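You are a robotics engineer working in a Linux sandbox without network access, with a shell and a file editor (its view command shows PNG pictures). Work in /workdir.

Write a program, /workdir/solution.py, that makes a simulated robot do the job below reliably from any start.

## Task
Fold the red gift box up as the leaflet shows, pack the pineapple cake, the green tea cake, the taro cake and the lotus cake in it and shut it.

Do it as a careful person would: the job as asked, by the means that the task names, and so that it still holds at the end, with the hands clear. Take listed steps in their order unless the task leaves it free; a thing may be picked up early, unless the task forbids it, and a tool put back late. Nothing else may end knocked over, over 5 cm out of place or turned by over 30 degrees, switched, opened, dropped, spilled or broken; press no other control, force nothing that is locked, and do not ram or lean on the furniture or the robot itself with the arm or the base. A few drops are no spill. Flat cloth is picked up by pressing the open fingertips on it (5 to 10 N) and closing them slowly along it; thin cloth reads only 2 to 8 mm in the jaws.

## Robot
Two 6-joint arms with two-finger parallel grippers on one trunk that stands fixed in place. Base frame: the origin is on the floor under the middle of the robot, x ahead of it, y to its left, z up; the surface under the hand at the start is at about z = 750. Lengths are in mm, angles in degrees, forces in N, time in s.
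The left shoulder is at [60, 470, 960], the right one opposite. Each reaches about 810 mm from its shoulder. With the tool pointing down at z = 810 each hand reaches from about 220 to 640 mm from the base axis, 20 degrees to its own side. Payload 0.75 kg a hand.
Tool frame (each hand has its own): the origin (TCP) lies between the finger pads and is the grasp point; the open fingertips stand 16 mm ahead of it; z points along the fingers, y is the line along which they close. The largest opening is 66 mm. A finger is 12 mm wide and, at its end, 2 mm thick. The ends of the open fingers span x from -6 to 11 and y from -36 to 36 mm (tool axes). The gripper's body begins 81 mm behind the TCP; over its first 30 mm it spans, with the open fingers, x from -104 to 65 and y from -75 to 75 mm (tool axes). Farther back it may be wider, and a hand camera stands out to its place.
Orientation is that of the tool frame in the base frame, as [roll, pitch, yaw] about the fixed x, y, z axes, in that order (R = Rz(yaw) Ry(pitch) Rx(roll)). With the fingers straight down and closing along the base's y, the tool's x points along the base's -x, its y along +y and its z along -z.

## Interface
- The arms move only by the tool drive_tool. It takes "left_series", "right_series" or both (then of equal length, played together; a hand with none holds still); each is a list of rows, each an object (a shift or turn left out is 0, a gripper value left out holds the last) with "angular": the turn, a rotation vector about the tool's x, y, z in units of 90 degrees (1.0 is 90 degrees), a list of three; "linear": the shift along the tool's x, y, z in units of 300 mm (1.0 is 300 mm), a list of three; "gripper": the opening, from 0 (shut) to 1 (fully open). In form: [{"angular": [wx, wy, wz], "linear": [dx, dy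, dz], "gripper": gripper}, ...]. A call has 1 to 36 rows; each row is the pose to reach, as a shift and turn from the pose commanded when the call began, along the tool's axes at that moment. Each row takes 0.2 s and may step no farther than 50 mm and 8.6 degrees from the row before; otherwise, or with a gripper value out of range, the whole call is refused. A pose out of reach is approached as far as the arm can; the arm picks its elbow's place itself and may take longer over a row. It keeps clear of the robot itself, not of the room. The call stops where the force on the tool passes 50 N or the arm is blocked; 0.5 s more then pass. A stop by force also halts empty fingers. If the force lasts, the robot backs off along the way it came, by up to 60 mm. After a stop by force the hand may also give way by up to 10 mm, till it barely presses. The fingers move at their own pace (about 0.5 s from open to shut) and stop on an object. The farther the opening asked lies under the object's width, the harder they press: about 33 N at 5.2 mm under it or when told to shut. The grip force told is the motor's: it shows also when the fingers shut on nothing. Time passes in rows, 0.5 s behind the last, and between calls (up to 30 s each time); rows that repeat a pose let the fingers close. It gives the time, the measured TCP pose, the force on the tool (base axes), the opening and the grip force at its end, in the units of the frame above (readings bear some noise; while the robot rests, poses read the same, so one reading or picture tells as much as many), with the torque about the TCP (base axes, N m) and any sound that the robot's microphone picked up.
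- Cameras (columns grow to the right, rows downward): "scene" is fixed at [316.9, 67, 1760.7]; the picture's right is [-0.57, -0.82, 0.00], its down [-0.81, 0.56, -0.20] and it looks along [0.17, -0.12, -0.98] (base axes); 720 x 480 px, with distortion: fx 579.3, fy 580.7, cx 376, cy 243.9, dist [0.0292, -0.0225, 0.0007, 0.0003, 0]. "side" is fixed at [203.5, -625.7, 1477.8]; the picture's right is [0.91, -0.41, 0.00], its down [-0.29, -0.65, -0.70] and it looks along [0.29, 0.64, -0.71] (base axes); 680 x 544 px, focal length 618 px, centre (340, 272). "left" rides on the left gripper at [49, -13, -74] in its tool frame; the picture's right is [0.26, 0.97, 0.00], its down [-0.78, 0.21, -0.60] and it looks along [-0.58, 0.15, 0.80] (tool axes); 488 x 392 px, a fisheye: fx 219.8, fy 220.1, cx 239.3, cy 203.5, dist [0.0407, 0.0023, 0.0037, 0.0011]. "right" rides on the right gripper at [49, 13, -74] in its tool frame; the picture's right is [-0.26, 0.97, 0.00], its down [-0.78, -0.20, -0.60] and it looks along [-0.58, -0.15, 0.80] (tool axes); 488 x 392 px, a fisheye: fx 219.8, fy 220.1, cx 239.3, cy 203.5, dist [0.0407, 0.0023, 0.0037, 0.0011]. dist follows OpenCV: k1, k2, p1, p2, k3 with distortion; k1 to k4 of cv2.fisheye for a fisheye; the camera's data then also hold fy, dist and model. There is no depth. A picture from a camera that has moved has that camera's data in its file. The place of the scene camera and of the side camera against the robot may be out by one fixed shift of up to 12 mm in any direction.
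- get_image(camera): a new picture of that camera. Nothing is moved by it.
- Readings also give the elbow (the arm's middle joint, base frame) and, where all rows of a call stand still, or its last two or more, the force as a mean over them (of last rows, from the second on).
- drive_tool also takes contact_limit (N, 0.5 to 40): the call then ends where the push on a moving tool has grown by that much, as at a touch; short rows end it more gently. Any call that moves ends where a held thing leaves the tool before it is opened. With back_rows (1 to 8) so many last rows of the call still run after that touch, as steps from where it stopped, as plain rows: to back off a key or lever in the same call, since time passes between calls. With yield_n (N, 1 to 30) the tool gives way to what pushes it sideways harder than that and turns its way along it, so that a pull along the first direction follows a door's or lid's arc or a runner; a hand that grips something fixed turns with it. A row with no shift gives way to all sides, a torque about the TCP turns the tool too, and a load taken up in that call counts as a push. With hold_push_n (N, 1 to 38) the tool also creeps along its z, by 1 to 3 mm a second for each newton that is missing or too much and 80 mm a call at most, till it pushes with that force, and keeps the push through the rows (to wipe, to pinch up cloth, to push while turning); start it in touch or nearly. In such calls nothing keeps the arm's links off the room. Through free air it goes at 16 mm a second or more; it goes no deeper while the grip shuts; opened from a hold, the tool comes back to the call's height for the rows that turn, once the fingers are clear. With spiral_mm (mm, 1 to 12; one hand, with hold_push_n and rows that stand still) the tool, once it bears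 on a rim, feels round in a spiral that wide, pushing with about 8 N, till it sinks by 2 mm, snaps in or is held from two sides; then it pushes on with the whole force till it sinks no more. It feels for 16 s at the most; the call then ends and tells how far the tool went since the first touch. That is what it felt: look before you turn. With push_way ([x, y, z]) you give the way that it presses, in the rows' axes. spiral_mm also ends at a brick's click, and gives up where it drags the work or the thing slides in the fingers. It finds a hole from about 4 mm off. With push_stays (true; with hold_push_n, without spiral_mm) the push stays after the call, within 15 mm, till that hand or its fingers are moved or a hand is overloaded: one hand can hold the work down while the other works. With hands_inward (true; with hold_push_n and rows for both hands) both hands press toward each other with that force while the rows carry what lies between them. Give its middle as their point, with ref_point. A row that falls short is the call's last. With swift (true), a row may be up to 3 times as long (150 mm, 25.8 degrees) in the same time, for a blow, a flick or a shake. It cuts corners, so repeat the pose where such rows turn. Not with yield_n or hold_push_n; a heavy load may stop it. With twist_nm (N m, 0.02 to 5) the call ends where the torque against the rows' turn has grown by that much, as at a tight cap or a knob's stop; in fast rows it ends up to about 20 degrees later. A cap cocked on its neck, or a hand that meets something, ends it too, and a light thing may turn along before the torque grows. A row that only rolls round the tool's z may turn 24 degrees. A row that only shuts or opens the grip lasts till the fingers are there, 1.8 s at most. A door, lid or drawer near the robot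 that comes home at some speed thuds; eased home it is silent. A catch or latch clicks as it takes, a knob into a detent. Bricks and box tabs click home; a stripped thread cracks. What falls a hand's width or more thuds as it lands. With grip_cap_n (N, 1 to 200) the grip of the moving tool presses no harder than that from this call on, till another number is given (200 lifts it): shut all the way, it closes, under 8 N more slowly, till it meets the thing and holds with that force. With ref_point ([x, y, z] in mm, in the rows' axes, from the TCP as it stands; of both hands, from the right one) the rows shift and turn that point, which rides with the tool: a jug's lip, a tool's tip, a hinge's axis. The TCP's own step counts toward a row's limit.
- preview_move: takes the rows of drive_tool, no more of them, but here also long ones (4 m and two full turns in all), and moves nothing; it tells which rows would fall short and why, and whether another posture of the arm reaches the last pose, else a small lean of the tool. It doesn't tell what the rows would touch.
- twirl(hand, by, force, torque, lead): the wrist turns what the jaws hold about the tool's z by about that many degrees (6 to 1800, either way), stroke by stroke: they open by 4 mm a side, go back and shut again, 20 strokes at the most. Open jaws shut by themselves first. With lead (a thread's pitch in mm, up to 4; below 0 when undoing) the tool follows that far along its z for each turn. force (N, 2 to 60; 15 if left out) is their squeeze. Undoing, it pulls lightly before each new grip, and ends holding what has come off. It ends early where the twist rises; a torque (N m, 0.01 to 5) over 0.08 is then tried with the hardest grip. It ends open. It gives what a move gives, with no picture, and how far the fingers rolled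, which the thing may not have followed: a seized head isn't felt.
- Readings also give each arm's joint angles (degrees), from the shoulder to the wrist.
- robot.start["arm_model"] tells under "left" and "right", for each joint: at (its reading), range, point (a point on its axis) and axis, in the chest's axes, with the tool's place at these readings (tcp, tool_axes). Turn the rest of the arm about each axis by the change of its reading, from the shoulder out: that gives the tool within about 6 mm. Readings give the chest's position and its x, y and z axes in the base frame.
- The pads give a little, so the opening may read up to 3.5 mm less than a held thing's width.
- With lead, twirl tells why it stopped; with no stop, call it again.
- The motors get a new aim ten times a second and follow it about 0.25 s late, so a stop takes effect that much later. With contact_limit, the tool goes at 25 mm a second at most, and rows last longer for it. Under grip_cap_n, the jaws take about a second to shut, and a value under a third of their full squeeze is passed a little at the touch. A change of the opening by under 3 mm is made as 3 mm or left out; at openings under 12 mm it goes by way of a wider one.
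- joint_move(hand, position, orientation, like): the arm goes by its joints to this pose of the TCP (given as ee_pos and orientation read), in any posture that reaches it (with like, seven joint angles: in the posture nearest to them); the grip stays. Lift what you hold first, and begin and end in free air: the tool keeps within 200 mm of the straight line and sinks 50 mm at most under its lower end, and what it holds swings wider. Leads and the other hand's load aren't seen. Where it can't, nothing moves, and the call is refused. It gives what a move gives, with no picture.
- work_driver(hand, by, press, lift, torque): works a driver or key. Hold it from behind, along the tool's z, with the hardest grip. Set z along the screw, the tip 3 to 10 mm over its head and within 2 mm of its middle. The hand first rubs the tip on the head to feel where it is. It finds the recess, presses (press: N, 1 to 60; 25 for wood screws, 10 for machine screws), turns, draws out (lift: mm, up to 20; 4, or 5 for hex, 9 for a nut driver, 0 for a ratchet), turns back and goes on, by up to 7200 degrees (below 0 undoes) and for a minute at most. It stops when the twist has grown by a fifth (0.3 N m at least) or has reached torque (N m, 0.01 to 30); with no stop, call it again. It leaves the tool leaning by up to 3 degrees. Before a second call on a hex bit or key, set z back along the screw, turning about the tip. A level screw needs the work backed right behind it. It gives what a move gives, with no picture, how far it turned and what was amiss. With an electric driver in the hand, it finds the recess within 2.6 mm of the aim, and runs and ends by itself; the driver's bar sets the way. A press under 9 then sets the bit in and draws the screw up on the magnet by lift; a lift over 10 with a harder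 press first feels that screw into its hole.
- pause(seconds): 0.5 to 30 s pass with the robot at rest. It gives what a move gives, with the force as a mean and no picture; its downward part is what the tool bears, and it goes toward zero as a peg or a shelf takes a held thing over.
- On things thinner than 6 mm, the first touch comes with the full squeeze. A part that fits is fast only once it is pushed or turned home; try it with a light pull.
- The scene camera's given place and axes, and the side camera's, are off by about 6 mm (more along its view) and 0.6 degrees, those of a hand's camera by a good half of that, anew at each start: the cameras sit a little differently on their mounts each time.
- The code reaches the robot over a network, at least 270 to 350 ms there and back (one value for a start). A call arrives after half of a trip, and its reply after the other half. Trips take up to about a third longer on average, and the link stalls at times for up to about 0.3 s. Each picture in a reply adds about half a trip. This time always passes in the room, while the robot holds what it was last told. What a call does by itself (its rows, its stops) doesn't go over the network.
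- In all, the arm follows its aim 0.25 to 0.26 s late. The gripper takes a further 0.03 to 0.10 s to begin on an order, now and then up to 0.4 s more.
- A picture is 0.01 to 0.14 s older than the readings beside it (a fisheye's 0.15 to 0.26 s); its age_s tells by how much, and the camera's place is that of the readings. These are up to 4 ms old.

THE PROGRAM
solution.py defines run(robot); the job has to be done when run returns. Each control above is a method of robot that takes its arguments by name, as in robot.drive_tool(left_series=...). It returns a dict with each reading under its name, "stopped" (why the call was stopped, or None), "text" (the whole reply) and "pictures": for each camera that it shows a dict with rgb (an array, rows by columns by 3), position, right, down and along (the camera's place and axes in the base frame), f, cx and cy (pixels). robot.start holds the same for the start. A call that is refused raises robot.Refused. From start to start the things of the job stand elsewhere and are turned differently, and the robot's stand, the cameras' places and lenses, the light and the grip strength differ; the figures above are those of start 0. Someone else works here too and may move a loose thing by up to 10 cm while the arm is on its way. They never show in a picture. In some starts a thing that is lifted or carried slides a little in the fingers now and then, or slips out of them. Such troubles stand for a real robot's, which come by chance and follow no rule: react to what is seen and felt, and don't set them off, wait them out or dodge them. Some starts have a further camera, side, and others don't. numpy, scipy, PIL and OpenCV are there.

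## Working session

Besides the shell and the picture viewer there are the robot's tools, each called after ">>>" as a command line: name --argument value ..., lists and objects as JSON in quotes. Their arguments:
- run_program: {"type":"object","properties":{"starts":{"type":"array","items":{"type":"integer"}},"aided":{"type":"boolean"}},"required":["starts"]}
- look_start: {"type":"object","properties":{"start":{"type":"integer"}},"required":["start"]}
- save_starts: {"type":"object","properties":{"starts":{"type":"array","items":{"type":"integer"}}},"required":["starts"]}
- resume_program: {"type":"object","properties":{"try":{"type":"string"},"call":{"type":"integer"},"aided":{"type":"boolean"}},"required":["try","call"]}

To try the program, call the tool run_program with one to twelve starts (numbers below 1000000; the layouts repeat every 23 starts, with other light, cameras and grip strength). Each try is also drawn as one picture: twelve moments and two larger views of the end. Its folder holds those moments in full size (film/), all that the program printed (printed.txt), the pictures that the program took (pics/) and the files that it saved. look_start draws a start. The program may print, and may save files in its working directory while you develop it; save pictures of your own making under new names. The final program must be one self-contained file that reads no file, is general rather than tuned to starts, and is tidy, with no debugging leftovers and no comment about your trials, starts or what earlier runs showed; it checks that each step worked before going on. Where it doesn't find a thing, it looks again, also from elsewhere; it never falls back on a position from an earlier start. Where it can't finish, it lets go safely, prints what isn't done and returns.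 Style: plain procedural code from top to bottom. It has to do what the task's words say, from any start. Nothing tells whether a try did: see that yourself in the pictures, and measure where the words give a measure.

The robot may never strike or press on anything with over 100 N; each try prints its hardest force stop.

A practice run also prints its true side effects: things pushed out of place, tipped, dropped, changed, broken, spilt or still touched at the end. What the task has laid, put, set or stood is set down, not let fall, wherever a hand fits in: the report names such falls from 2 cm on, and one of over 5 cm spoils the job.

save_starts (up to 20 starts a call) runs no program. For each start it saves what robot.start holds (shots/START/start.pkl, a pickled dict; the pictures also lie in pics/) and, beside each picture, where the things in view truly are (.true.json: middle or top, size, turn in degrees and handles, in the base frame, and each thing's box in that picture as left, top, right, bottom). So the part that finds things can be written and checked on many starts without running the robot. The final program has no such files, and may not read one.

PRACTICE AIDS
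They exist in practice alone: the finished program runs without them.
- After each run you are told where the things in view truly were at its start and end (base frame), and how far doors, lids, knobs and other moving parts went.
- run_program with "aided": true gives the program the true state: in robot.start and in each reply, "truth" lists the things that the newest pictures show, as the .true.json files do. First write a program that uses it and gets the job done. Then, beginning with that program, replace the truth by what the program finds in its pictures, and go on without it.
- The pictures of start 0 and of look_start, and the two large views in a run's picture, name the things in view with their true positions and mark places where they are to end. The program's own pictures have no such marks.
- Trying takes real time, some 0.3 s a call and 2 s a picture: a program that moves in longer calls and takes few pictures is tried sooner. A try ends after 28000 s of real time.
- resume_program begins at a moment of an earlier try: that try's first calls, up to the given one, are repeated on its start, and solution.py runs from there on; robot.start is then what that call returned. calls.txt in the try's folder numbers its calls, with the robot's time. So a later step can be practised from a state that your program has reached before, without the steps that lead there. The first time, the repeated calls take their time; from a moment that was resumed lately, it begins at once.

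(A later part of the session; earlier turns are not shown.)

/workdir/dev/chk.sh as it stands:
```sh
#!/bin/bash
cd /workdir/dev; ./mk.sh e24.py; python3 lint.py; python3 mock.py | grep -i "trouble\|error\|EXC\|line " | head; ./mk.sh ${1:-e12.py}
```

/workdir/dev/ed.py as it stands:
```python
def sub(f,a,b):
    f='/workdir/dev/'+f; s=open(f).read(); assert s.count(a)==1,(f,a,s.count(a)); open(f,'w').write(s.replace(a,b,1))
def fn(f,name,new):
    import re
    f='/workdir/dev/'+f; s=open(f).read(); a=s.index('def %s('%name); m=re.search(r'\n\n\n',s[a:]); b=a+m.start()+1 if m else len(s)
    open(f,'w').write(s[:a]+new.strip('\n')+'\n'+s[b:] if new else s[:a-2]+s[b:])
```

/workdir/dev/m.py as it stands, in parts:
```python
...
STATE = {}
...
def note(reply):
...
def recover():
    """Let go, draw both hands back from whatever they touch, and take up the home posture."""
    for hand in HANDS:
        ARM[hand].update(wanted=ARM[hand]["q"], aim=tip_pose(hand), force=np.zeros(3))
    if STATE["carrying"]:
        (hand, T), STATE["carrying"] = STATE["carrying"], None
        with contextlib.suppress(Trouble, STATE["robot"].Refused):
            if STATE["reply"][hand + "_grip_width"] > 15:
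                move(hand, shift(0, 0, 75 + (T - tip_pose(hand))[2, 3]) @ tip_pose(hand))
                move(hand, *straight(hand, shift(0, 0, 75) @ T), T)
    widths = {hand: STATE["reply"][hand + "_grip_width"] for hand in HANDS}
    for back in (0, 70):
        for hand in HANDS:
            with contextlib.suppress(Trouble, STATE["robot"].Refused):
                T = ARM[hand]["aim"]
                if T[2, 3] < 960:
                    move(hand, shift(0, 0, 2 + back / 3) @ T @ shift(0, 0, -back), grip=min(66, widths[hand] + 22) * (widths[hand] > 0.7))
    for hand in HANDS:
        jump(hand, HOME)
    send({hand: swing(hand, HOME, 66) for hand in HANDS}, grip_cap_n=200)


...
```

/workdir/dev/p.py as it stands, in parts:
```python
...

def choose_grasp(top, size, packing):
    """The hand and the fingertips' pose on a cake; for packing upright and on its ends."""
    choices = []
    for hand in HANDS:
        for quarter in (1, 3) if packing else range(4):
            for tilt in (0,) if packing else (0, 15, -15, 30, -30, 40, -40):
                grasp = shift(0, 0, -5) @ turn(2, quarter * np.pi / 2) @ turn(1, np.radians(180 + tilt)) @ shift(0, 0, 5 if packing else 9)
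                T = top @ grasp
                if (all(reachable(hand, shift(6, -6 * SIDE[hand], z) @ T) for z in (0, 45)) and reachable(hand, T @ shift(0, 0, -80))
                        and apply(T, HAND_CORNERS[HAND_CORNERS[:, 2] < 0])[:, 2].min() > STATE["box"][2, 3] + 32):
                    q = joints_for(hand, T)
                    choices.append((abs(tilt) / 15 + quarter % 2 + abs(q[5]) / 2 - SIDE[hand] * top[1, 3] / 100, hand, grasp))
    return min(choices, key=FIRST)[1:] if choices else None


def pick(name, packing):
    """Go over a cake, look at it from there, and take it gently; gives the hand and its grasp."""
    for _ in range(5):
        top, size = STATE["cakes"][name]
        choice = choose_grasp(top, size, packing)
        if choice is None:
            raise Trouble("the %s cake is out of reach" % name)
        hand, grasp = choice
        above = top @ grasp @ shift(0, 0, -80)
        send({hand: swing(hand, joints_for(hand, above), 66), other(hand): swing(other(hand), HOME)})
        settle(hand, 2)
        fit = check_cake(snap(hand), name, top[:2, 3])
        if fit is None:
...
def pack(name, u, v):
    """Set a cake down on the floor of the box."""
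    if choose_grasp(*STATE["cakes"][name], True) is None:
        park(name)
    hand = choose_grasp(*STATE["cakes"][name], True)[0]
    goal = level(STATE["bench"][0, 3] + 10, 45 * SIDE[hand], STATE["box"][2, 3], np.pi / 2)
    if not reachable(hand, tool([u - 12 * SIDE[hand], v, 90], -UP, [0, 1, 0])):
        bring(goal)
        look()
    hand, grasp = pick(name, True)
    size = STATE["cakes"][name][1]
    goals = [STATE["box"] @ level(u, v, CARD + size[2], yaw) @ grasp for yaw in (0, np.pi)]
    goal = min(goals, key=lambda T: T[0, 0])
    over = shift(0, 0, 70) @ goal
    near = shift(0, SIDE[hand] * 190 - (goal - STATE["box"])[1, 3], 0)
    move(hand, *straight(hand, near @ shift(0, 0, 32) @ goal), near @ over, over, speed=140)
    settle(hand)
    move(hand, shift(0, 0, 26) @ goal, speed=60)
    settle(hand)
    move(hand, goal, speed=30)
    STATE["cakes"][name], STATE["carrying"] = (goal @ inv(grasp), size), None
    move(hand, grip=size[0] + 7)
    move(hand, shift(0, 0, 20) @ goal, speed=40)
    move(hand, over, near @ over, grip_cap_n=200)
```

```bash
cd /workdir/dev && cat t.py s.py
```

```text
# ---------------------------------------------------------------- placing the hands

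UP, AHEAD = np.array([0, 0, 1.0]), np.array([1.0, 0, 0])


def axes(z, x):
    z = unit(z)
    y = unit(np.cross(z, x))
    return np.c_[np.cross(y, z), y, z]


def tool(p, z, x):
    return STATE["box"] @ pose(axes(z, x), p)


HAND_CORNERS = np.array([(x, s * y, z) for s in (1, -1) for x, y, z in
                         ((-30, 75, -97), (22, 75, -97), (-107, 22, -108), (-107, 22, -152), (63, 26, -85), (0, 36, 0))])


def reachable(hand, T):
    """Whether the arm gets there, with the hand clear of the robot's own platform."""
    corners = apply(T, HAND_CORNERS)
    if np.any((corners[:, 0] < 224) & (corners[:, 2] < 860)):
        return False
    try:
        return joints_for(hand, T)[4] > np.radians(15)
    except Trouble:
        return False


def leaning(hand, p, least=20):
    """A fingertip pose at p with the hand leaning to its own side, as upright as the reach allows."""
    for tilt in range(least, 46, 5):
        for ahead in (0, 0.2, 0.4):
            T = pose(axes([ahead, -SIDE[hand] * np.tan(np.radians(tilt)), -1], -AHEAD), p)
            if reachable(hand, shift(8, -8 * SIDE[hand], -5) @ T) and reachable(hand, shift(0, 0, 40) @ T):
                return T
    return None


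def watching(hand):
    """A posture beside the box from which the hand's camera sees all of it."""
    middle = STATE["box"][:3, 3]
    eye = np.array([middle[0] - 30, middle[1] + 230 * SIDE[hand], middle[2] + 270])
    view = axes(middle + [0, 0, 30] - eye, -SIDE[hand] * AHEAD)
    return joints_for(hand, pose(view, eye) @ turn(0, np.radians(-12)) @ inv(ARM[hand]["mount"]))


def look(*groups):
    """Step back, take a picture with every camera, and bring the model of the box up to date."""
    rows = {hand: swing(hand, watching(hand), 66) for hand in HANDS}
    send({hand: rows[hand] + rows[hand][-1:] for hand in HANDS})
    for hand in HANDS:
        if ARM[hand]["guessed"]:
            jump(hand, watching(hand))
    STATE["pics"] = [snap(name) for name in HANDS + tuple(STATE["fixed"])]
    return update_box(STATE["pics"], groups)


def find_table(pics):
    """Map how far each place lies inside the table's edge."""
    z = STATE["box"][2, 3]
    pale = sum(from_above(pic, np.float32(redness(pic)[1].min(2) > 0.6), z, 5.0) for pic in pics)
    plan = cv2.morphologyEx(np.uint8(pale > 1.5), cv2.MORPH_OPEN, np.ones((7, 7)))
    hull = cv2.fillConvexPoly(np.zeros_like(plan), cv2.convexHull(cv2.findNonZero(plan)), 1)
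    STATE["table"] = 5.0 * cv2.distanceTransform(hull, cv2.DIST_L2, 5)


def on_table(p, margin):
    return STATE["table"][np.clip(p[0] / 5, 0, 179).astype(int), np.clip(p[1] / 5 + 150, 0, 299).astype(int)] >= margin


MIDDLE = shift(0, 42, 0)


def drag_blank(goal):
    """Drag the flat blank toward a pose, with the fingertips of both hands pressed on it."""
    spots = [(u, v) for v, wide in ((-80, 110), (-30, 180), (30, 180), (80, 110), (130, 70), (175, 100), (235, 50))
             for u in np.linspace(-wide, wide, 1 + wide // 20)]
    start = STATE["box"] @ MIDDLE
    way = untwist(inv(start) @ goal @ MIDDLE)
    for share in (1, 0.7, 0.5, 0.35, 0.2):
        path = [start @ twist(way * share * t) @ inv(MIDDLE) for t in np.linspace(0, 1, 7)]
        tracks = [np.array([apply(T, [u, v, CARD + 1]) for T in path]) for u, v in spots]
        tracks = [P for P in tracks if all(295 < p[0] < max(goal[0, 3] + 160, start[0, 3] + 60) and on_table(p, 20) for p in P)]
        usable = [[P for P in tracks if all(leaning(hand, p) is not None for p in P)] for hand in HANDS]
        pairs = [(np.min(P[:, 1] - Q[:, 1]), P, Q) for P in usable[0] for Q in usable[1]]
        apart, *pair = max(pairs, key=lambda pair: pair[0], default=[0])
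        if apart > 170:
            break
    else:
        raise Trouble("the flat box can't be reached with both hands")
    poses = {hand: [leaning(hand, p) for p in P] for hand, P in zip(HANDS, pair)}
    send({hand: swing(hand, joints_for(hand, shift(0, 0, 40) @ poses[hand][0]), 0) for hand in HANDS})
    send({hand: route(hand, poses[hand][:1], 50) + route(hand, poses[hand][:1], force=-8 * UP) for hand in HANDS})
    send({hand: [(command_for(hand, blend(A, B, t), 2 * unit(B[:3, 3] - A[:3, 3]) - 8 * UP), 0)
                 for A, B in zip(poses[hand], poses[hand][1:]) for t in (0.33, 0.67, 1)] for hand in HANDS}, contact_limit=30)
    send({hand: route(hand, [poses[hand][-1]]) + route(hand, [shift(0, 0, 40) @ poses[hand][-1]]) for hand in HANDS})
    STATE["box"] = path[-1]


def make_pushes():
    """Strokes of a fingertip against the blank's edge: its track, and the shift and turn of the blank's middle.

    Places are complex numbers in the blank's own axes; each stroke has nine steps."""
    half = [(0 - 96j, 1j), (45 - 107j, 1j), (95 - 104j, 1j), (152 - 51j, 1j), (183 - 49j, 1j), (152 + 51j, -1j), (183 + 49j, -1j),
            (0 + 258j, -1j), (38 + 258j, -1j), (135 - 72j, -1), (135 + 72j, -1), (200 - 33j, -1), (200, -1), (200 + 33j, -1),
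            (120 + 171j, -1), (72 + 223j, -1)]
    pushes = []
    for point, inward in half + [(-np.conj(point), -np.conj(inward)) for point, inward in half]:
        for slant, length in itertools.product((-0.3, 0.01, 0.3), (20, 35, 55, 80, 110, 150)):
            lever, way = point - 42j - 4 * inward, inward * np.exp(1j * slant)
            spin = (np.conj(lever) * way).imag / 115 ** 2
            turns = np.exp(1j * spin * np.linspace(0, length, 9) / abs(way + 1j * spin * lever))
            shifts = way * (turns - 1) / (1j * spin)
            pushes.append([shifts + turns * lever - 9 * inward * (np.arange(9) == 0), shifts, turns])
    return np.transpose(pushes, (1, 0, 2))


PUSHES = make_pushes()
CORNERS = np.array([complex(u, v - 42) for outline in OUTLINES.values() for u, v in outline if np.hypot(u, v - 42) > 165])


def rate_pushes(place, facing, goal, farthest):
    """For each stroke from a pose of the blank: how far from the goal it ends, its hand, its track and its end."""
    track, middle, turns = place + facing * PUSHES[0], place + facing * PUSHES[1], facing * PUSHES[2]
    miss = np.hypot(np.abs(middle[:, -1] - complex(*goal[:2, 3])), 200 * np.angle(turns[:, -1] / complex(*goal[:2, 0])))
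    free = on_table((track.real, track.imag), 15) & (track.real > 292) & (track.real < farthest + 150)
    free &= on_table((middle.real, middle.imag), 45) & (middle.real < farthest + 20)
    for top, _ in STATE["cakes"].values():
        cake = (complex(*top[:2, 3]) - middle[:, 2::2]) / turns[:, 2::2]
        free[:, 2::2] &= np.abs(cake[..., None] - CORNERS).min(2) > 45
        free &= np.abs(track - complex(*top[:2, 3])) > 60
    ease = []
    for hand in HANDS:
        ray = track - complex(60, 470 * SIDE[hand])
        outward = np.diff(np.abs(ray)) / np.abs(np.diff(ray))
        ease.append(np.minimum(0.6 - outward.max(1), (680 - np.abs(ray).max(1)) / 200))
    miss[~free.all(1) | (np.max(ease, 0) < 0)] = np.inf
    return miss, np.argmax(ease, 0), track, middle[:, -1], turns[:, -1]


def push_blank(goal):
    """Push the flat blank by its edge toward a pose, with the first of the few strokes that lead nearest."""
    start, goal = STATE["box"] @ MIDDLE, goal @ MIDDLE
    farthest = max(start[0, 3], goal[0, 3] + 25)
    miss, hands, tracks, places, facings = rate_pushes(complex(*start[:2, 3]), complex(*start[:2, 0]), goal, farthest)
    plans = beam = [(miss[i], i, places[i], facings[i]) for i in np.argsort(miss)[:max(1, np.isfinite(miss).sum())]]
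    for toll in (14, 24, 32):
        longer = []
        for _, first, *end in beam:
            further, _, _, *ends = rate_pushes(*end, goal, farthest)
            longer += [(further[i] + toll, first, ends[0][i], ends[1][i]) for i in np.argsort(further)[:6]]
        beam = sorted(longer, key=FIRST)[:100]
        plans = plans + beam
    best = min(plans, key=lambda plan: plan[0] + 0.1 * miss[plan[1]])[1]
    hand = HANDS[hands[best]]
    poses = [leaning(hand, [p.real, p.imag, start[2, 3] - 1]) for p in tracks[best]]
    if np.isinf(miss[best]) or any(T is None for T in poses):
        raise Trouble("the flat box is out of reach")
    send({hand: swing(hand, joints_for(hand, shift(0, 0, 40) @ poses[0]), 0), other(hand): swing(other(hand), HOME)})
    move(hand, poses[0], speed=40, force=-1.5 * UP)
    move(hand, *poses, speed=25, force=-1.5 * UP, contact_limit=20)
    move(hand, shift(0, 0, 40) @ poses[-1])
    STATE["box"] = level(places[best].real, places[best].imag, start[2, 3], np.angle(facings[best])) @ inv(MIDDLE)


# ---------------------------------------------------------------- folding

def other(hand):
    return HANDS[hand == "left"]


def go(hand, T, grip=None):
    """Swing the hand through the air to a pose."""
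    send({hand: swing(hand, joints_for(hand, T), grip)})


def touching(hand, point, tilt, box=None):
    """The fingertips at a point in the box's frame, with the hand leaning to its own side."""
    T = leaning(hand, apply(STATE["box"] if box is None else box, point), tilt)
    if T is None:
        raise Trouble("the box is out of reach")
    return T


def hold(hand, u, v, tilt=25):
    """Press the card onto the table with the shut fingertips."""
    T = touching(hand, [u, v, CARD + 1.5], tilt)
    go(hand, shift(0, 0, 80) @ T, 0)
    send({hand: route(hand, [shift(0, 0, 10) @ T]) + route(hand, [T], 25) + route(hand, [T], force=-23 * UP)})


def let_go(hand, height=80):
    send({hand: route(hand, [ARM[hand]["aim"]]) + route(hand, [shift(0, 0, height) @ ARM[hand]["aim"]])})


def step_back(hand):
    if ARM[hand]["aim"][2, 3] < STATE["box"][2, 3] + 80:
        let_go(hand)
    send({hand: swing(hand, HOME, 66)})


def crease(name, along=0.0):
    """Frame on the table under a crease of the flat blank, with x toward the flap's free edge."""
    _, axis, sense, at, _ = PANELS[name]
    return STATE["box"] @ (level(at, along, 0, np.pi * (sense > 0)) if axis else level(along, at, 0, sense * np.pi / 2))


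def beside(frame, x, z, tilt, grip=0):
    """The hand, leaning away from a crease by tilt, with the inner edge of its lower fingertip at x, z."""
    T = frame @ shift(x, 0, z) @ turn(1, np.radians(tilt)) @ shift(-grip / 2, 0, 0)
    return T @ pose(axes(-UP, [0, -np.sign(frame[0, 1]), 0]), np.zeros(3))


def pry(hand, frame, length, angle):
    """Lift a flap that lies flat: a fingertip presses on its cut edge and carries that round the crease.

    The other hand, which holds the box down, leans against that push."""
    out, push, holder = frame[:3, 0], 9 + 200 / length, other(hand)
    go(hand, beside(frame, length + 3, 60, 14, 66), 66)
    move(hand, beside(frame, length + 3, 8, 14, 66))
    settle(hand)
    move(hand, beside(frame, length + 3, -1.5, 14, 66), speed=20, force=-3 * UP)
    stops = [(length + 3 * (1 - t), -1.5, -t * push * out - 3 * UP) for t in (0.5, 1)]
    stops += [(length - 2 * t, 4.5 * t - 1.5, -push * out - 2 * UP) for t in np.linspace(0.1, 1, 7)]
    for a in np.radians(angle) * np.array([0.1, 0.2, 0.33, 0.46, 0.6, 0.74, 0.88, 1, 1]):
        c, s = np.cos(a), np.sin(a)
        stops.append((length * c, length * s, -(push - 1) * (c * out + s * UP) + 200 / length * (c * UP - s * out)))
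    stops += [((length + gap) * c, (length + gap) * s, 0 * UP) for gap in (7, 15)]
    send({hand: [(command_for(hand, beside(frame, x, z, 14, 66), force), 66) for x, z, force in stops],
          holder: [(command_for(holder, ARM[holder]["aim"], -0.75 * (force @ out) * out - 24 * UP), 0) for _, _, force in stops]})


def push_over(frame, angle, length=53, tilt=30):
    """Where the shut fingertips keep a flap at an angle: under its edge at first, then on its face."""
    a, t = np.radians(angle), np.radians(tilt)
    under = np.clip((90 - tilt - angle) / 20, 0, 1)
    x, z = np.array([np.cos(a), np.sin(a)]) * (length - 9 * (1 - under)) + 3 * np.array([np.sin(a), -0.6 * np.cos(a)])
    return beside(frame, x - 9 * under * np.sin(t) + 3 * under, z + CARD / 2 - 9 * under * np.cos(t), tilt)


def pinching(name, point, way, **folds):
    """The fingertips on either face of a panel at a point of it, having come from its edge along way."""
    T = STATE["box"] @ panel_frames({**STATE["folds"], **folds})[name] @ shift(*point, CARD / 2)
    z = T[:3, :2] @ way
    x = np.cross(T[:3, 2], z)
    return pose(axes(z, -x * np.sign(x[0])), T[:3, 3])


def press_back_wall(hand, angle):
    """Work the back wall up and over to an angle, with the lid as its lever."""
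    def at(back, slope):
        return pinching("lid", (0, 183), (0, -1), back=back, lid=slope - back)

    back = STATE["folds"]["back"]
    slope = back + STATE["folds"]["lid"]
    T = at(back, max(slope, 38))
    go(hand, shift(0, 0, 60) @ T @ shift(0, 0, -125), 66)
    move(hand, T @ shift(0, 0, -110), T)
    move(hand, grip=0)
    path = [(back, max(slope, 38))] + [step for step in ((45, 55), (70, 55), (120, 48), (170, 62)) if back < step[0]]
    angles = np.linspace(back, angle, 2 + int((angle - back) / 8))
    rows = []
    for a in angles:
        push = np.interp(a, [0, 60, 140, 170], [2, 7, 8, 13]) * (np.cos(np.radians(a)) * UP - np.sin(np.radians(a)) * STATE["box"][:3, 1])
        rows.append((command_for(hand, at(a, np.interp(a, *zip(*path))), push), 0))
    send({hand: rows + rows[-1:]})
    move(hand, *[at(a, np.interp(a, [90, 170], [40, 62])) for a in np.linspace(angle, 90, 8)])
    move(hand, grip=66)
    move(hand, ARM[hand]["aim"] @ shift(0, 0, -110))


def press_front_wall(hand, angle):
    """Push the front wall, which is off the table already, up and over to an angle."""
    frame = crease("front", 28 * np.sign(STATE["box"][0, 0]))
    start = STATE["folds"]["front"] - 3
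    T = push_over(frame, start)
    go(hand, shift(*(20 * frame[:3, 0] + 60 * UP)) @ T, 0)
    move(hand, shift(*(15 * frame[:3, 0])) @ T)
    rows = []
    for a in np.linspace(start, angle, 2 + int((angle - start) / 8)):
        push = np.interp(a, [30, 140, 170], [2, 4, 9]) * (np.cos(np.radians(a)) * UP - np.sin(np.radians(a)) * frame[:3, 0])
        rows.append((command_for(hand, push_over(frame, a), push), 0))
    send({hand: rows + rows[-1:]})
    move(hand, *[push_over(frame, a) for a in np.linspace(angle, 70, 8)])
    let_go(hand)


def turn_box(goal):
    """Take the box by its front wall, drawing that upright, and slide it round on the table to a pose."""
    start = STATE["box"] @ shift(0, -34 * np.cos(np.radians(STATE["folds"]["front"])), 0)
    angle = untwist(inv(start) @ goal)[5]
    path = [shift(*(t * (goal - start)[:3, 3])) @ start @ turn(2, t * angle) for t in np.linspace(0, 1, 13)]
    choices = []
    for hand, u, slant, flip in itertools.product(HANDS, (0, -30, 30), (0, -0.25, 0.25, -0.5, 0.5), (1, -1)):
        grasp = pose(axes([slant, 0.035, -1], [flip, 0, 0]), [u, -54.7, 21.5])
        if all(reachable(hand, T @ grasp @ shift(0, 0, z)) for T in path for z in (3, -70)):
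            wrist = max(abs(joints_for(hand, T @ grasp)[5]) for T in path)
            choices.append((abs(u) / 60 + abs(slant) + wrist, hand, grasp))
    if not choices:
        raise Trouble("the box can't be turned from here")
    hand, grasp = min(choices, key=FIRST)[1:]
    go(hand, start @ grasp @ shift(0, 0, -70), 36)
    move(hand, start @ grasp)
    move(hand, grip=0)
    slide_box(hand, grasp, path)
    release(hand)


def fold_ear(hand, name):
    """Sweep an ear of a standing wall inward with the fingertips, far enough that it stays square."""
    s, end = -PANELS[name][2], 1 if name[0] == "b" else -1
    toward = -STATE["box"][0, :3]

    def at(angle, radius=38):
        F = panel_frames({**STATE["folds"], name: angle})[name]
        p = apply(F, [s * (85 + radius), end * 69, -np.interp(angle, [0, 90], [8, 4])])
        lean = [-s * np.interp(angle, [30, 130], [0.8, 0.5]), end * np.interp(angle, [70, 150], [0, 0.35]), -1]
        return tool([p[0], p[1], 14], lean, toward), STATE["box"][:3, :3] @ F[:3, 2]

    start = STATE["folds"][name] - 25
    go(hand, at(start, 65)[0] @ shift(0, 0, -90), 0)
    move(hand, at(start, 65)[0], at(start)[0])
    rows = []
    for angle in np.linspace(start, 152, 24):
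        T, push = at(angle)
        rows.append((command_for(hand, T, 2 * push), 0))
    send({hand: rows})
    move(hand, at(140)[0], at(120)[0], at(100)[0], shift(0, 0, 70) @ at(90)[0])
    STATE["folds"][name] = 88


def rolling(hand, n, keys):
    """Commands that lead the inner fingertip over the inner wall. Keys: fold angles, place on it, tilt, opening and forces."""
    s = -PANELS["outer" + n][2]
    frame = crease("outer" + n, 20)
    rows = []
    for A, B in zip(keys, keys[1:]):
        for outer, top, inner, radius, off, tilt, grip, push, drag in np.linspace(A, B, 7)[1:]:
            F = panel_frames({**FLAT, "outer" + n: outer, "top" + n: top, "inner" + n: inner})["inner" + n]
            x, _, z = apply(inv(frame) @ STATE["box"] @ F, [s * (148 + radius), 0, -off])
            rows.append((command_for(hand, beside(frame, x, z, tilt, -grip), (STATE["box"] @ F)[:3, :3] @ [s * drag, 0, push]), grip))
    return rows


def raise_side(hand, n):
    """Get the shut fingertips well under a side's lifted end, and push the side up against the ears."""
    frame = crease("outer" + n, 20)
    go(hand, beside(frame, 125, 80, 45), 0)
    move(hand, beside(frame, 125, 18, 45))
    keys = 2 * [[STATE["folds"][name + n] for name in ("outer", "top", "inner")] + [45, 6, 45, 0, 0, 0]]
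    keys += [[8, 6, 44, 26, 2, 45, 0, 2, 0], [45, 10, 46, 24, 2, 35, 0, 2, 0], [92, 12, 55, 28, 2, 20, 0, 2, 0],
             [92, 15, 70, 32, 2, 20, 0, 2, 0], [40, 8, 30, 32, 8, 35, 0, 0, 0]]
    send({hand: rolling(hand, n, keys)})
    move(hand, ARM[hand]["aim"] @ shift(0, 0, -50))


def lift_side(hand, n):
    """Take a side whose inner wall stands steeply by that wall, and draw it up against the ears."""
    def at(*angles):
        return pinching("inner" + n, (176 * SIDE[hand], 20), (-SIDE[hand], 0), **dict(zip(names, angles)))

    names = [name + n for name in ("outer", "top", "inner")]
    outer, top, inner = (STATE["folds"][name] for name in names)
    start = np.array([outer, top, max(inner, 46 - outer - top)])
    go(hand, shift(0, 0, 40) @ at(*start) @ shift(0, 0, -50), 50)
    move(hand, at(*start) @ shift(0, 0, -40), at(*start))
    move(hand, grip=0)
    move(hand, *[at(*angles) for angles in np.linspace(start, (92, 0, 0), 10)], speed=60, force=2 * UP)
    move(hand, at(70, 0, 15), at(46, 0, 28), speed=60)
    release(hand, 50)


def roll_side(hand, n, squaring=()):
    """One finger rolls a side's inner wall over the ears while the other scoops its outer wall upright; then they squeeze.

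    The other hand's commands for squaring the walls are played once the outer wall is steep enough to guide the ears."""
    outer = STATE["folds"]["outer" + n]
    go(hand, beside(crease("outer" + n, 20), 135, 80, 45), 44)
    rows = rolling(hand, n, [
        [outer, 0, 90 - outer, 45, 65, 45, 44, 0, 0], [outer, 0, 90 - outer, 20, 35, 45, 44, 0, 0],
        [outer, 0, 90 - outer, 20, 2, 45, 44, 0, 0], [75, 5, 55, 12, 2, 45, 44, 2, 0], [88, 12, 62, 22, 2, 45, 44, 2, 1],
        [90, 15, 80, 32, 2, 30, 42, 2, 1], [90, 20, 110, 40, 1, 10, 40, 2, 0], [90, 40, 120, 40, 0, 5, 24, 2, 2],
        [90, 55, 120, 40, 0, 0, 12, 0, 2]])
    send({hand: rows[:13]})
    if squaring:
        send({hand: 6 * rows[12:13] + rows[13:15], other(hand): squaring})
    send({hand: rows[14:]})
    move(hand, grip=0)
    if not 7 < STATE["reply"][hand + "_grip_width"] < 24:
        raise Trouble("the side wall isn't in the fingers")
    STATE["folds"].update({name + n: 90 for name in ("outer", "top", "inner", "fear", "bear")})


def tip_side(hand, n, grasp, angle, press):
    """Tip the jaws that squeeze a side wall: inward they draw its inner wall down, outward they lift it."""
    corner, a = crease("outer" + n) @ shift(0, 0, 54), np.radians(angle)
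    T = corner @ turn(1, -a) @ shift(-22 * np.sin(a), 0, 0) @ inv(corner) @ STATE["box"] @ grasp
    if reachable(hand, T):
        move(hand, T, speed=25, force=-press * UP)


def way_round(hand, grasp, press):
    """Poses by which the hand can slide the box round till the other hand reaches a pose on it."""
    start, side, path = STATE["box"], SIDE[hand], []
    for angle in np.radians(range(0, 170, 8)):
        T = shift(min(1, angle) * (max(365, STATE["bench"][0, 3] - 30) - start[0, 3]), 0, 0) @ start @ turn(2, -side * angle)
        aside = next((y for y in range(0, 200, 5) if reachable(hand, shift(3, side * (y - 3), 3) @ T @ grasp)), 200)
        path.append(shift(0, side * aside, 0) @ T)
        if reachable(other(hand), shift(12, 12 * side, -6) @ path[-1] @ press):
            return path
    raise Trouble("the side wall can't be turned to the other hand")


def slide_box(hand, grasp, path):
    move(hand, *[shift(0, 0, 1) @ T @ grasp for T in path], speed=90)
    settle(hand, 2)
    STATE["box"] = path[-1]


def press_fold(hand, n, grasp):
    """Turn the squeezed side wall toward the other arm, which lays its fingers on the wall's top and presses it home."""
    press = pose(axes([-0.79 * SIDE[hand], 0.43, -0.43], -UP), [82 * SIDE[hand], -37, 67]) @ shift(0, 0, 10)
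    presser, path = other(hand), way_round(hand, grasp, press)
    slide_box(hand, grasp, path)
    tip_side(hand, n, grasp, 13, 6)
    T = STATE["box"] @ press
    aside = shift(0, 60 * SIDE[presser], 10) @ T @ shift(0, 0, -25)
    go(presser, aside, 0)
    move(presser, shift(0, 0, 10) @ T)
    settle(presser)
    for squeeze, push in ((14, 15), (10, 28), (6, 38), (14, 38), (4, 38)):
        if not STATE["heard"]:
            move(presser, T, speed=25, force=-push * UP)
            move(hand, force=-6 * UP, grip_cap_n=squeeze)
    if STATE["heard"]:
        move(hand, grip=24)
        move(presser, force=-30 * UP)
    move(presser, T)
    move(presser, shift(0, 0, 10) @ T, aside)
    send({presser: swing(presser, HOME, 66)})
    tip_side(hand, n, grasp, 0, 0)
    move(hand, grip=0, grip_cap_n=16)
    slide_box(hand, grasp, path[::-1])


def latch_side(hand, n):
    """Rock the squeezed side wall till its tabs stand over their slots and click in; where that fails, press them in."""
    grasp = inv(STATE["box"]) @ ARM[hand]["aim"]
    grasp[::2, 3] = 85 * SIDE[hand], (tip_pose(hand) - STATE["box"])[2, 3]
    for angle, press in ((8, 10), (-3, 0), (8, 14), (14, 15), (19, 16), (23, 16)):
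        if not STATE["heard"]:
            tip_side(hand, n, grasp, angle, press)
    if STATE["heard"]:
        move(hand, grip=40)
    tip_side(hand, n, grasp, 0, 0)
    if not STATE["heard"]:
        step_back(other(hand))
        press_fold(hand, n, grasp)
    if not STATE["heard"]:
        hold(other(hand), -38 * SIDE[hand], -18, 20)
    release(hand, 60)
    step_back(other(hand))


def press_tops():
    """Press the tops of both side walls home."""
    poses = {hand: touching(hand, [82 * SIDE[hand], 0, 57], 15) for hand in HANDS}
    send({hand: swing(hand, joints_for(hand, shift(0, 0, 25) @ T), 0) for hand, T in poses.items()})
    for hand in HANDS:
        settle(hand)
    send({hand: route(hand, [T], 30) + route(hand, [T], force=-12 * UP) + 3 * route(hand, [T], force=-26 * UP)[-1:] for hand, T in poses.items()})
    send({hand: route(hand, [T]) + route(hand, [shift(0, 0, 40) @ T]) for hand, T in poses.items()})


def bring(goal):
    """Take the finished tray between the fingertips of both hands, and slide it to a pose."""
    def rows(hand, box, u, z, push):
        return route(hand, [touching(hand, [u * SIDE[hand], 0, z], 40, box)], 60, force=-push * SIDE[hand] * box[:3, 0])

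    start = STATE["box"]
    send({hand: swing(hand, joints_for(hand, touching(hand, [125 * SIDE[hand], 0, 60], 40)), 0) for hand in HANDS})
    for stop in ((start, 100, 25, 0), (start, 90, 25, 0), (start, 90, 25, 4), (blend(start, goal, 0.5), 90, 25, 4), (goal, 90, 25, 4),
                 (goal, 92, 25, 0), (goal, 125, 45, 0)):
        send({hand: rows(hand, *stop) for hand in HANDS})
    STATE["box"] = goal


def hold_ears(hand, n):
    """Hold the box with a fingertip on the slope of each ear; gives the commands that draw the ears' walls upright."""
    def at(share, angle):
        goal = {"front": angle + 1, "back": angle - 1, "fear" + n: 90, "bear" + n: 90}
        frames = panel_frames({name: now + share * (goal.get(name, now) - now) for name, now in STATE["folds"].items()})
        a, b = (apply(frames[ear + n], [122 * SIDE[hand], v, CARD / 2]) for ear, v in (("fear", -96), ("bear", 96)))
        T = tool((a + b) / 2, np.cross(b - a, [1, 0, -0.18 * SIDE[hand]]), np.cross(UP, b - a) * SIDE[hand])
        return T, min(np.linalg.norm(b - a) - 4, 66)

    T, grip = at(0, 90)
    go(hand, shift(0, 0, 50) @ T, grip)
    move(hand, shift(0, 0, 6) @ T)
    settle(hand)
    move(hand, T, speed=20, force=-8 * UP)
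    stops = [at(share, 97) for share in np.r_[np.linspace(0, 1, 9), 1, 1]] + [at(1, 93)]
    STATE["folds"].update(front=87, back=87)
    return [(command_for(hand, T, -13 * UP), grip) for T, grip in stops]


def release(hand, grip=30):
    move(hand, grip=grip)
    move(hand, ARM[hand]["aim"] @ shift(0, 0, -65), grip_cap_n=200)
```

```bash
cd /workdir/dev && cat l.py; grep -n "TROUBLE" -B3 -A4 /workdir/runs/094_start1[36]/log.txt | cut -c1-260 | sed 's/.workdir.runs.//' ; sed -n 408,420p /workdir/runs/094_start15/calls.txt | cut -c1-200
```

```text
# ---------------------------------------------------------------- the lid

def lid_frame(panel, **folds):
    return STATE["box"] @ panel_frames({**STATE["folds"], **folds})[panel]


def astride(hand, frame, u, v, slant, off=0.0):
    """The fingertips on either side of a panel's plane, coming from the hand's own side."""
    s, a = SIDE[hand], np.radians(slant)
    return frame @ pose(axes([-s * np.cos(a), -np.sin(a), 0], [0, 45 - slant, 0]), [s * u, v, CARD / 2 + off])


def fold_wing(hand, name):
    """Lead a wing of the upright lid round its crease with one finger, while the other passes behind the lid."""
    def at(angle, radius=32):
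        a = np.radians(angle)
        x, off = radius * np.cos(a) + 3.5 * np.sin(a), radius * np.sin(a) - 2 * np.cos(a)
        grip = 42 if angle < 100 else off + np.interp(angle, [120, 150], [8, 2])
        return astride(hand, lid_frame("lid"), 77 + x, 170, 25, off - grip / 2), grip

    start, end = min(STATE["folds"][name], 70) - 28, 157
    go(hand, shift(0, 0, 40) @ at(start, 70)[0], 42)
    move(hand, at(start, 70)[0], at(start)[0])
    settle(hand, 2)
    angles = np.r_[np.linspace(start, end, 22), end, end, np.linspace(end, 88, 8)]
    send({hand: [(command_for(hand, at(a)[0], 3 * lid_frame(name, **{name: a})[:3, 2]), at(a)[1]) for a in angles]})
    move(hand, ARM[hand]["aim"] @ shift(0, 0, -70))
    STATE["folds"][name] = 90


def work_wing(hand, name):
    """One hand stands the lid upright and holds it across its flat tuck flap; the other folds its wing."""
    holder, rest = other(hand), STATE["folds"]["lid"]
    arc = [astride(holder, lid_frame("lid", lid=a), 5, 193, 78) for a in np.linspace(rest, 0, 6)]
    go(holder, arc[0] @ shift(0, 0, -110), 50)
    move(holder, arc[0])
    move(holder, grip=0)
    move(holder, *arc, speed=70, force=-10 * UP)
    STATE["folds"]["lid"] = 0
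    fold_wing(hand, name)
    STATE["folds"]["lid"] = max(rest, -28)
    move(holder, astride(holder, lid_frame("lid"), 5, 193, 78), speed=70, force=-3 * UP)
    move(holder, grip=50)
    move(holder, ARM[holder]["aim"] @ shift(0, 0, -110))


def hold_tray():
    wall = touching("right", [-85, 0, 57], 38)
    go("right", shift(0, -10, 25) @ wall, 0)
    settle("right")
    move("right", wall, speed=30)
    move("right", force=-17 * UP)


def work_tuck():
    """Take the tuck flap by its faces and turn it round its crease."""
    lid, tuck = STATE["folds"]["lid"], STATE["folds"]["tuck"]
    arc = [astride("left", lid_frame("tuck", lid=a, tuck=b), 0, 221, 68) for a, b in
           np.vstack([np.linspace((lid, tuck), (-48, 108), 10), np.linspace((-48, 108), (-30, 55), 5)])]
    hold_tray()
    go("left", arc[0] @ shift(0, 0, -90), 50)
    move("left", arc[0])
    settle("left", 2)
    move("left", grip=0)
    move("left", *arc, speed=70)
    move("left", grip=40)
    move("left", arc[-1] @ shift(0, 0, -70))
    let_go("right")
    STATE["folds"].update(lid=-30, tuck=55)


def lead_tuck():
    """Draw the lid down by its tuck flap with one fingertip, and lead that in behind the front wall.

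    The fingertip works close to the hand that holds the tray, so that the tray doesn't turn."""
    def at(p, lean):
        R = turn(1, np.radians(lean))[:3, :3] @ axes([0, -0.58, -1], [0, -1, 0])
        return pose(R, p - 33 * R[:, 1] * np.sign(R[0, 1]) + 3 * UP)

    lid, tuck = STATE["folds"]["lid"], STATE["folds"]["tuck"]
    first = at(apply(lid_frame("tuck"), [-45, 244, -14]), 0)
    go("left", shift(0, 0, 70) @ first, 66)
    move("left", first)
    settle("left")
    keys = np.array([(lid, tuck, 0, 0, 0), (min(lid + 35, 54), max(tuck, 62), 0, 0, 0), (56, 85, 6, 3, 1), (59, 109, 14, 5, 2),
                     (59, 109, 14, 5, 2), (70, 106, 16, 5, 2), (76, 102, 13, 0, 5)])
    rows = {hand: [] for hand in HANDS}
    for A, B in zip(keys, keys[1:]):
        for lid, tuck, lean, push, press in np.linspace(A, B, 4 + int(np.abs(B - A).max() / 4))[1:]:
            F = lid_frame("tuck", lid=lid, tuck=tuck)
            rows["left"].append((command_for("left", at(apply(F, [-45, 244, 0]), lean), push * F[:3, 2] - press * UP), 66))
            rows["right"].append((command_for("right", ARM["right"]["aim"], 0.7 * push * AHEAD - 17 * UP), 0))
    send(rows)


def work_lid():
    """One hand holds the tray while the other tucks the lid in; then the first presses the lid down."""
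    hold_tray()
    lead_tuck()
    press_lid()


def press_lid():
    shut = touching("right", [-64, -10, 56], 38)
    move("right")
    move("right", shift(0, -26, 38) @ shut, shift(0, 0, 34) @ shut, shift(0, 0, 13) @ shut, speed=50)
    move("left", ARM["left"]["aim"] @ shift(0, 0, -60), speed=40)
    for z in (7, 0):
        if tip_pose("right")[2, 3] > ARM["right"]["aim"][2, 3] + 11:
            raise Trouble("the lid doesn't go down")
        move("right", shift(0, 0, z) @ shut, speed=25, force=(z - 12) * UP)
    let_go("right")
    STATE["folds"].update(lid=90, tuck=90)
094_start13/log.txt-4-found (3s, 8 pics) p[559. 212.] err [-1.9 -3.4] 0  g[366. 316.] err [-0.8 -3. ] 0  t[ 362. -259.] err [-4.   0.1] -1  l[ 498. -407.] err [-5.4 -1.6] 0 
094_start13/log.txt-5->> 54 park taro
094_start13/log.txt-6-  near taro [ 363. -260.] err [-3.2 -1.2] -1 
094_start13/log.txt:7:TROUBLE the taro cake isn't in the fingers ['park:1358', 'pick:1346']
094_start13/log.txt-8-#0 trouble:  | box 399 -41 743 28 t0
094_start13/log.txt-9-found (1s, 8 pics) t[ 409. -317.] err [-4.  -0.6] 0 
094_start13/log.txt-10->> 82 park pineapple
094_start13/log.txt-11-  near pineapple [559. 214.] err [-2.1 -0.9] 0 
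--
094_start13/log.txt-14-#1 look:  | box 399 -41 743 28 t0
094_start13/log.txt-15->> 100 drag_blank
094_start13/log.txt-16-   ! 104 stopped in row 17 (left hand): the force on the tool changed by as much as was asked; the commanded pose now lies on the row's line, as far along as the tool got
094_start13/log.txt:17:TROUBLE stopped in row 17 (left hand): the force on the tool changed by as much as was asked; the commanded pose now lies on the row's line, as far along as the tool got ['drag_blank:781', 'send:1806', 'send:357']
094_start13/log.txt-18-#2 trouble:  | box 398 -40 743 27 t0
094_start13/log.txt-19-look 0.83 (0s) box [395.3 -41.9 742.6] 26.5 moved [-1.   1.2 -0.7] 
094_start13/log.txt-20-#3 look:  | box 398 -40 743 27 t0
094_start13/log.txt-21->> 121 push_blank
408 866.0 s drive_tool
409 868.4 s drive_tool
410 870.6 s drive_tool
411 870.9 s get_image
412 871.4 s get_image
413 871.9 s get_image
414 872.4 s get_image
415 874.2 s drive_tool
416 876.3 s drive_tool
417 877.5 s drive_tool
418 879.9 s drive_tool
419 881.0 s joint_move
420 882.7 s joint_move
```

```bash
cd /workdir/dev && python3 - <<'E'
from ed import *
sub('m.py','''            if STATE["reply"][hand + "_grip_width"] > 15:
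''','''            if note(STATE["robot"].pause(seconds=2.5))[hand + "_grip_width"] > 15:
''')
sub('p.py','def choose_grasp(top, size, packing):','def choose_grasp(top, packing):')
sub('p.py','choice = choose_grasp(top, size, packing)','choice = choose_grasp(top, packing)')
sub('p.py','if choose_grasp(*STATE["cakes"][name], True) is None','if choose_grasp(STATE["cakes"][name][0], True) is None')
sub('p.py','hand = choose_grasp(*STATE["cakes"][name], True)[0]','hand = choose_grasp(STATE["cakes"][name][0], True)[0]')
E
grep -n choose_grasp *.py | grep -v "^p"; ./chk.sh
```

```text
undefined set() unused set()
```

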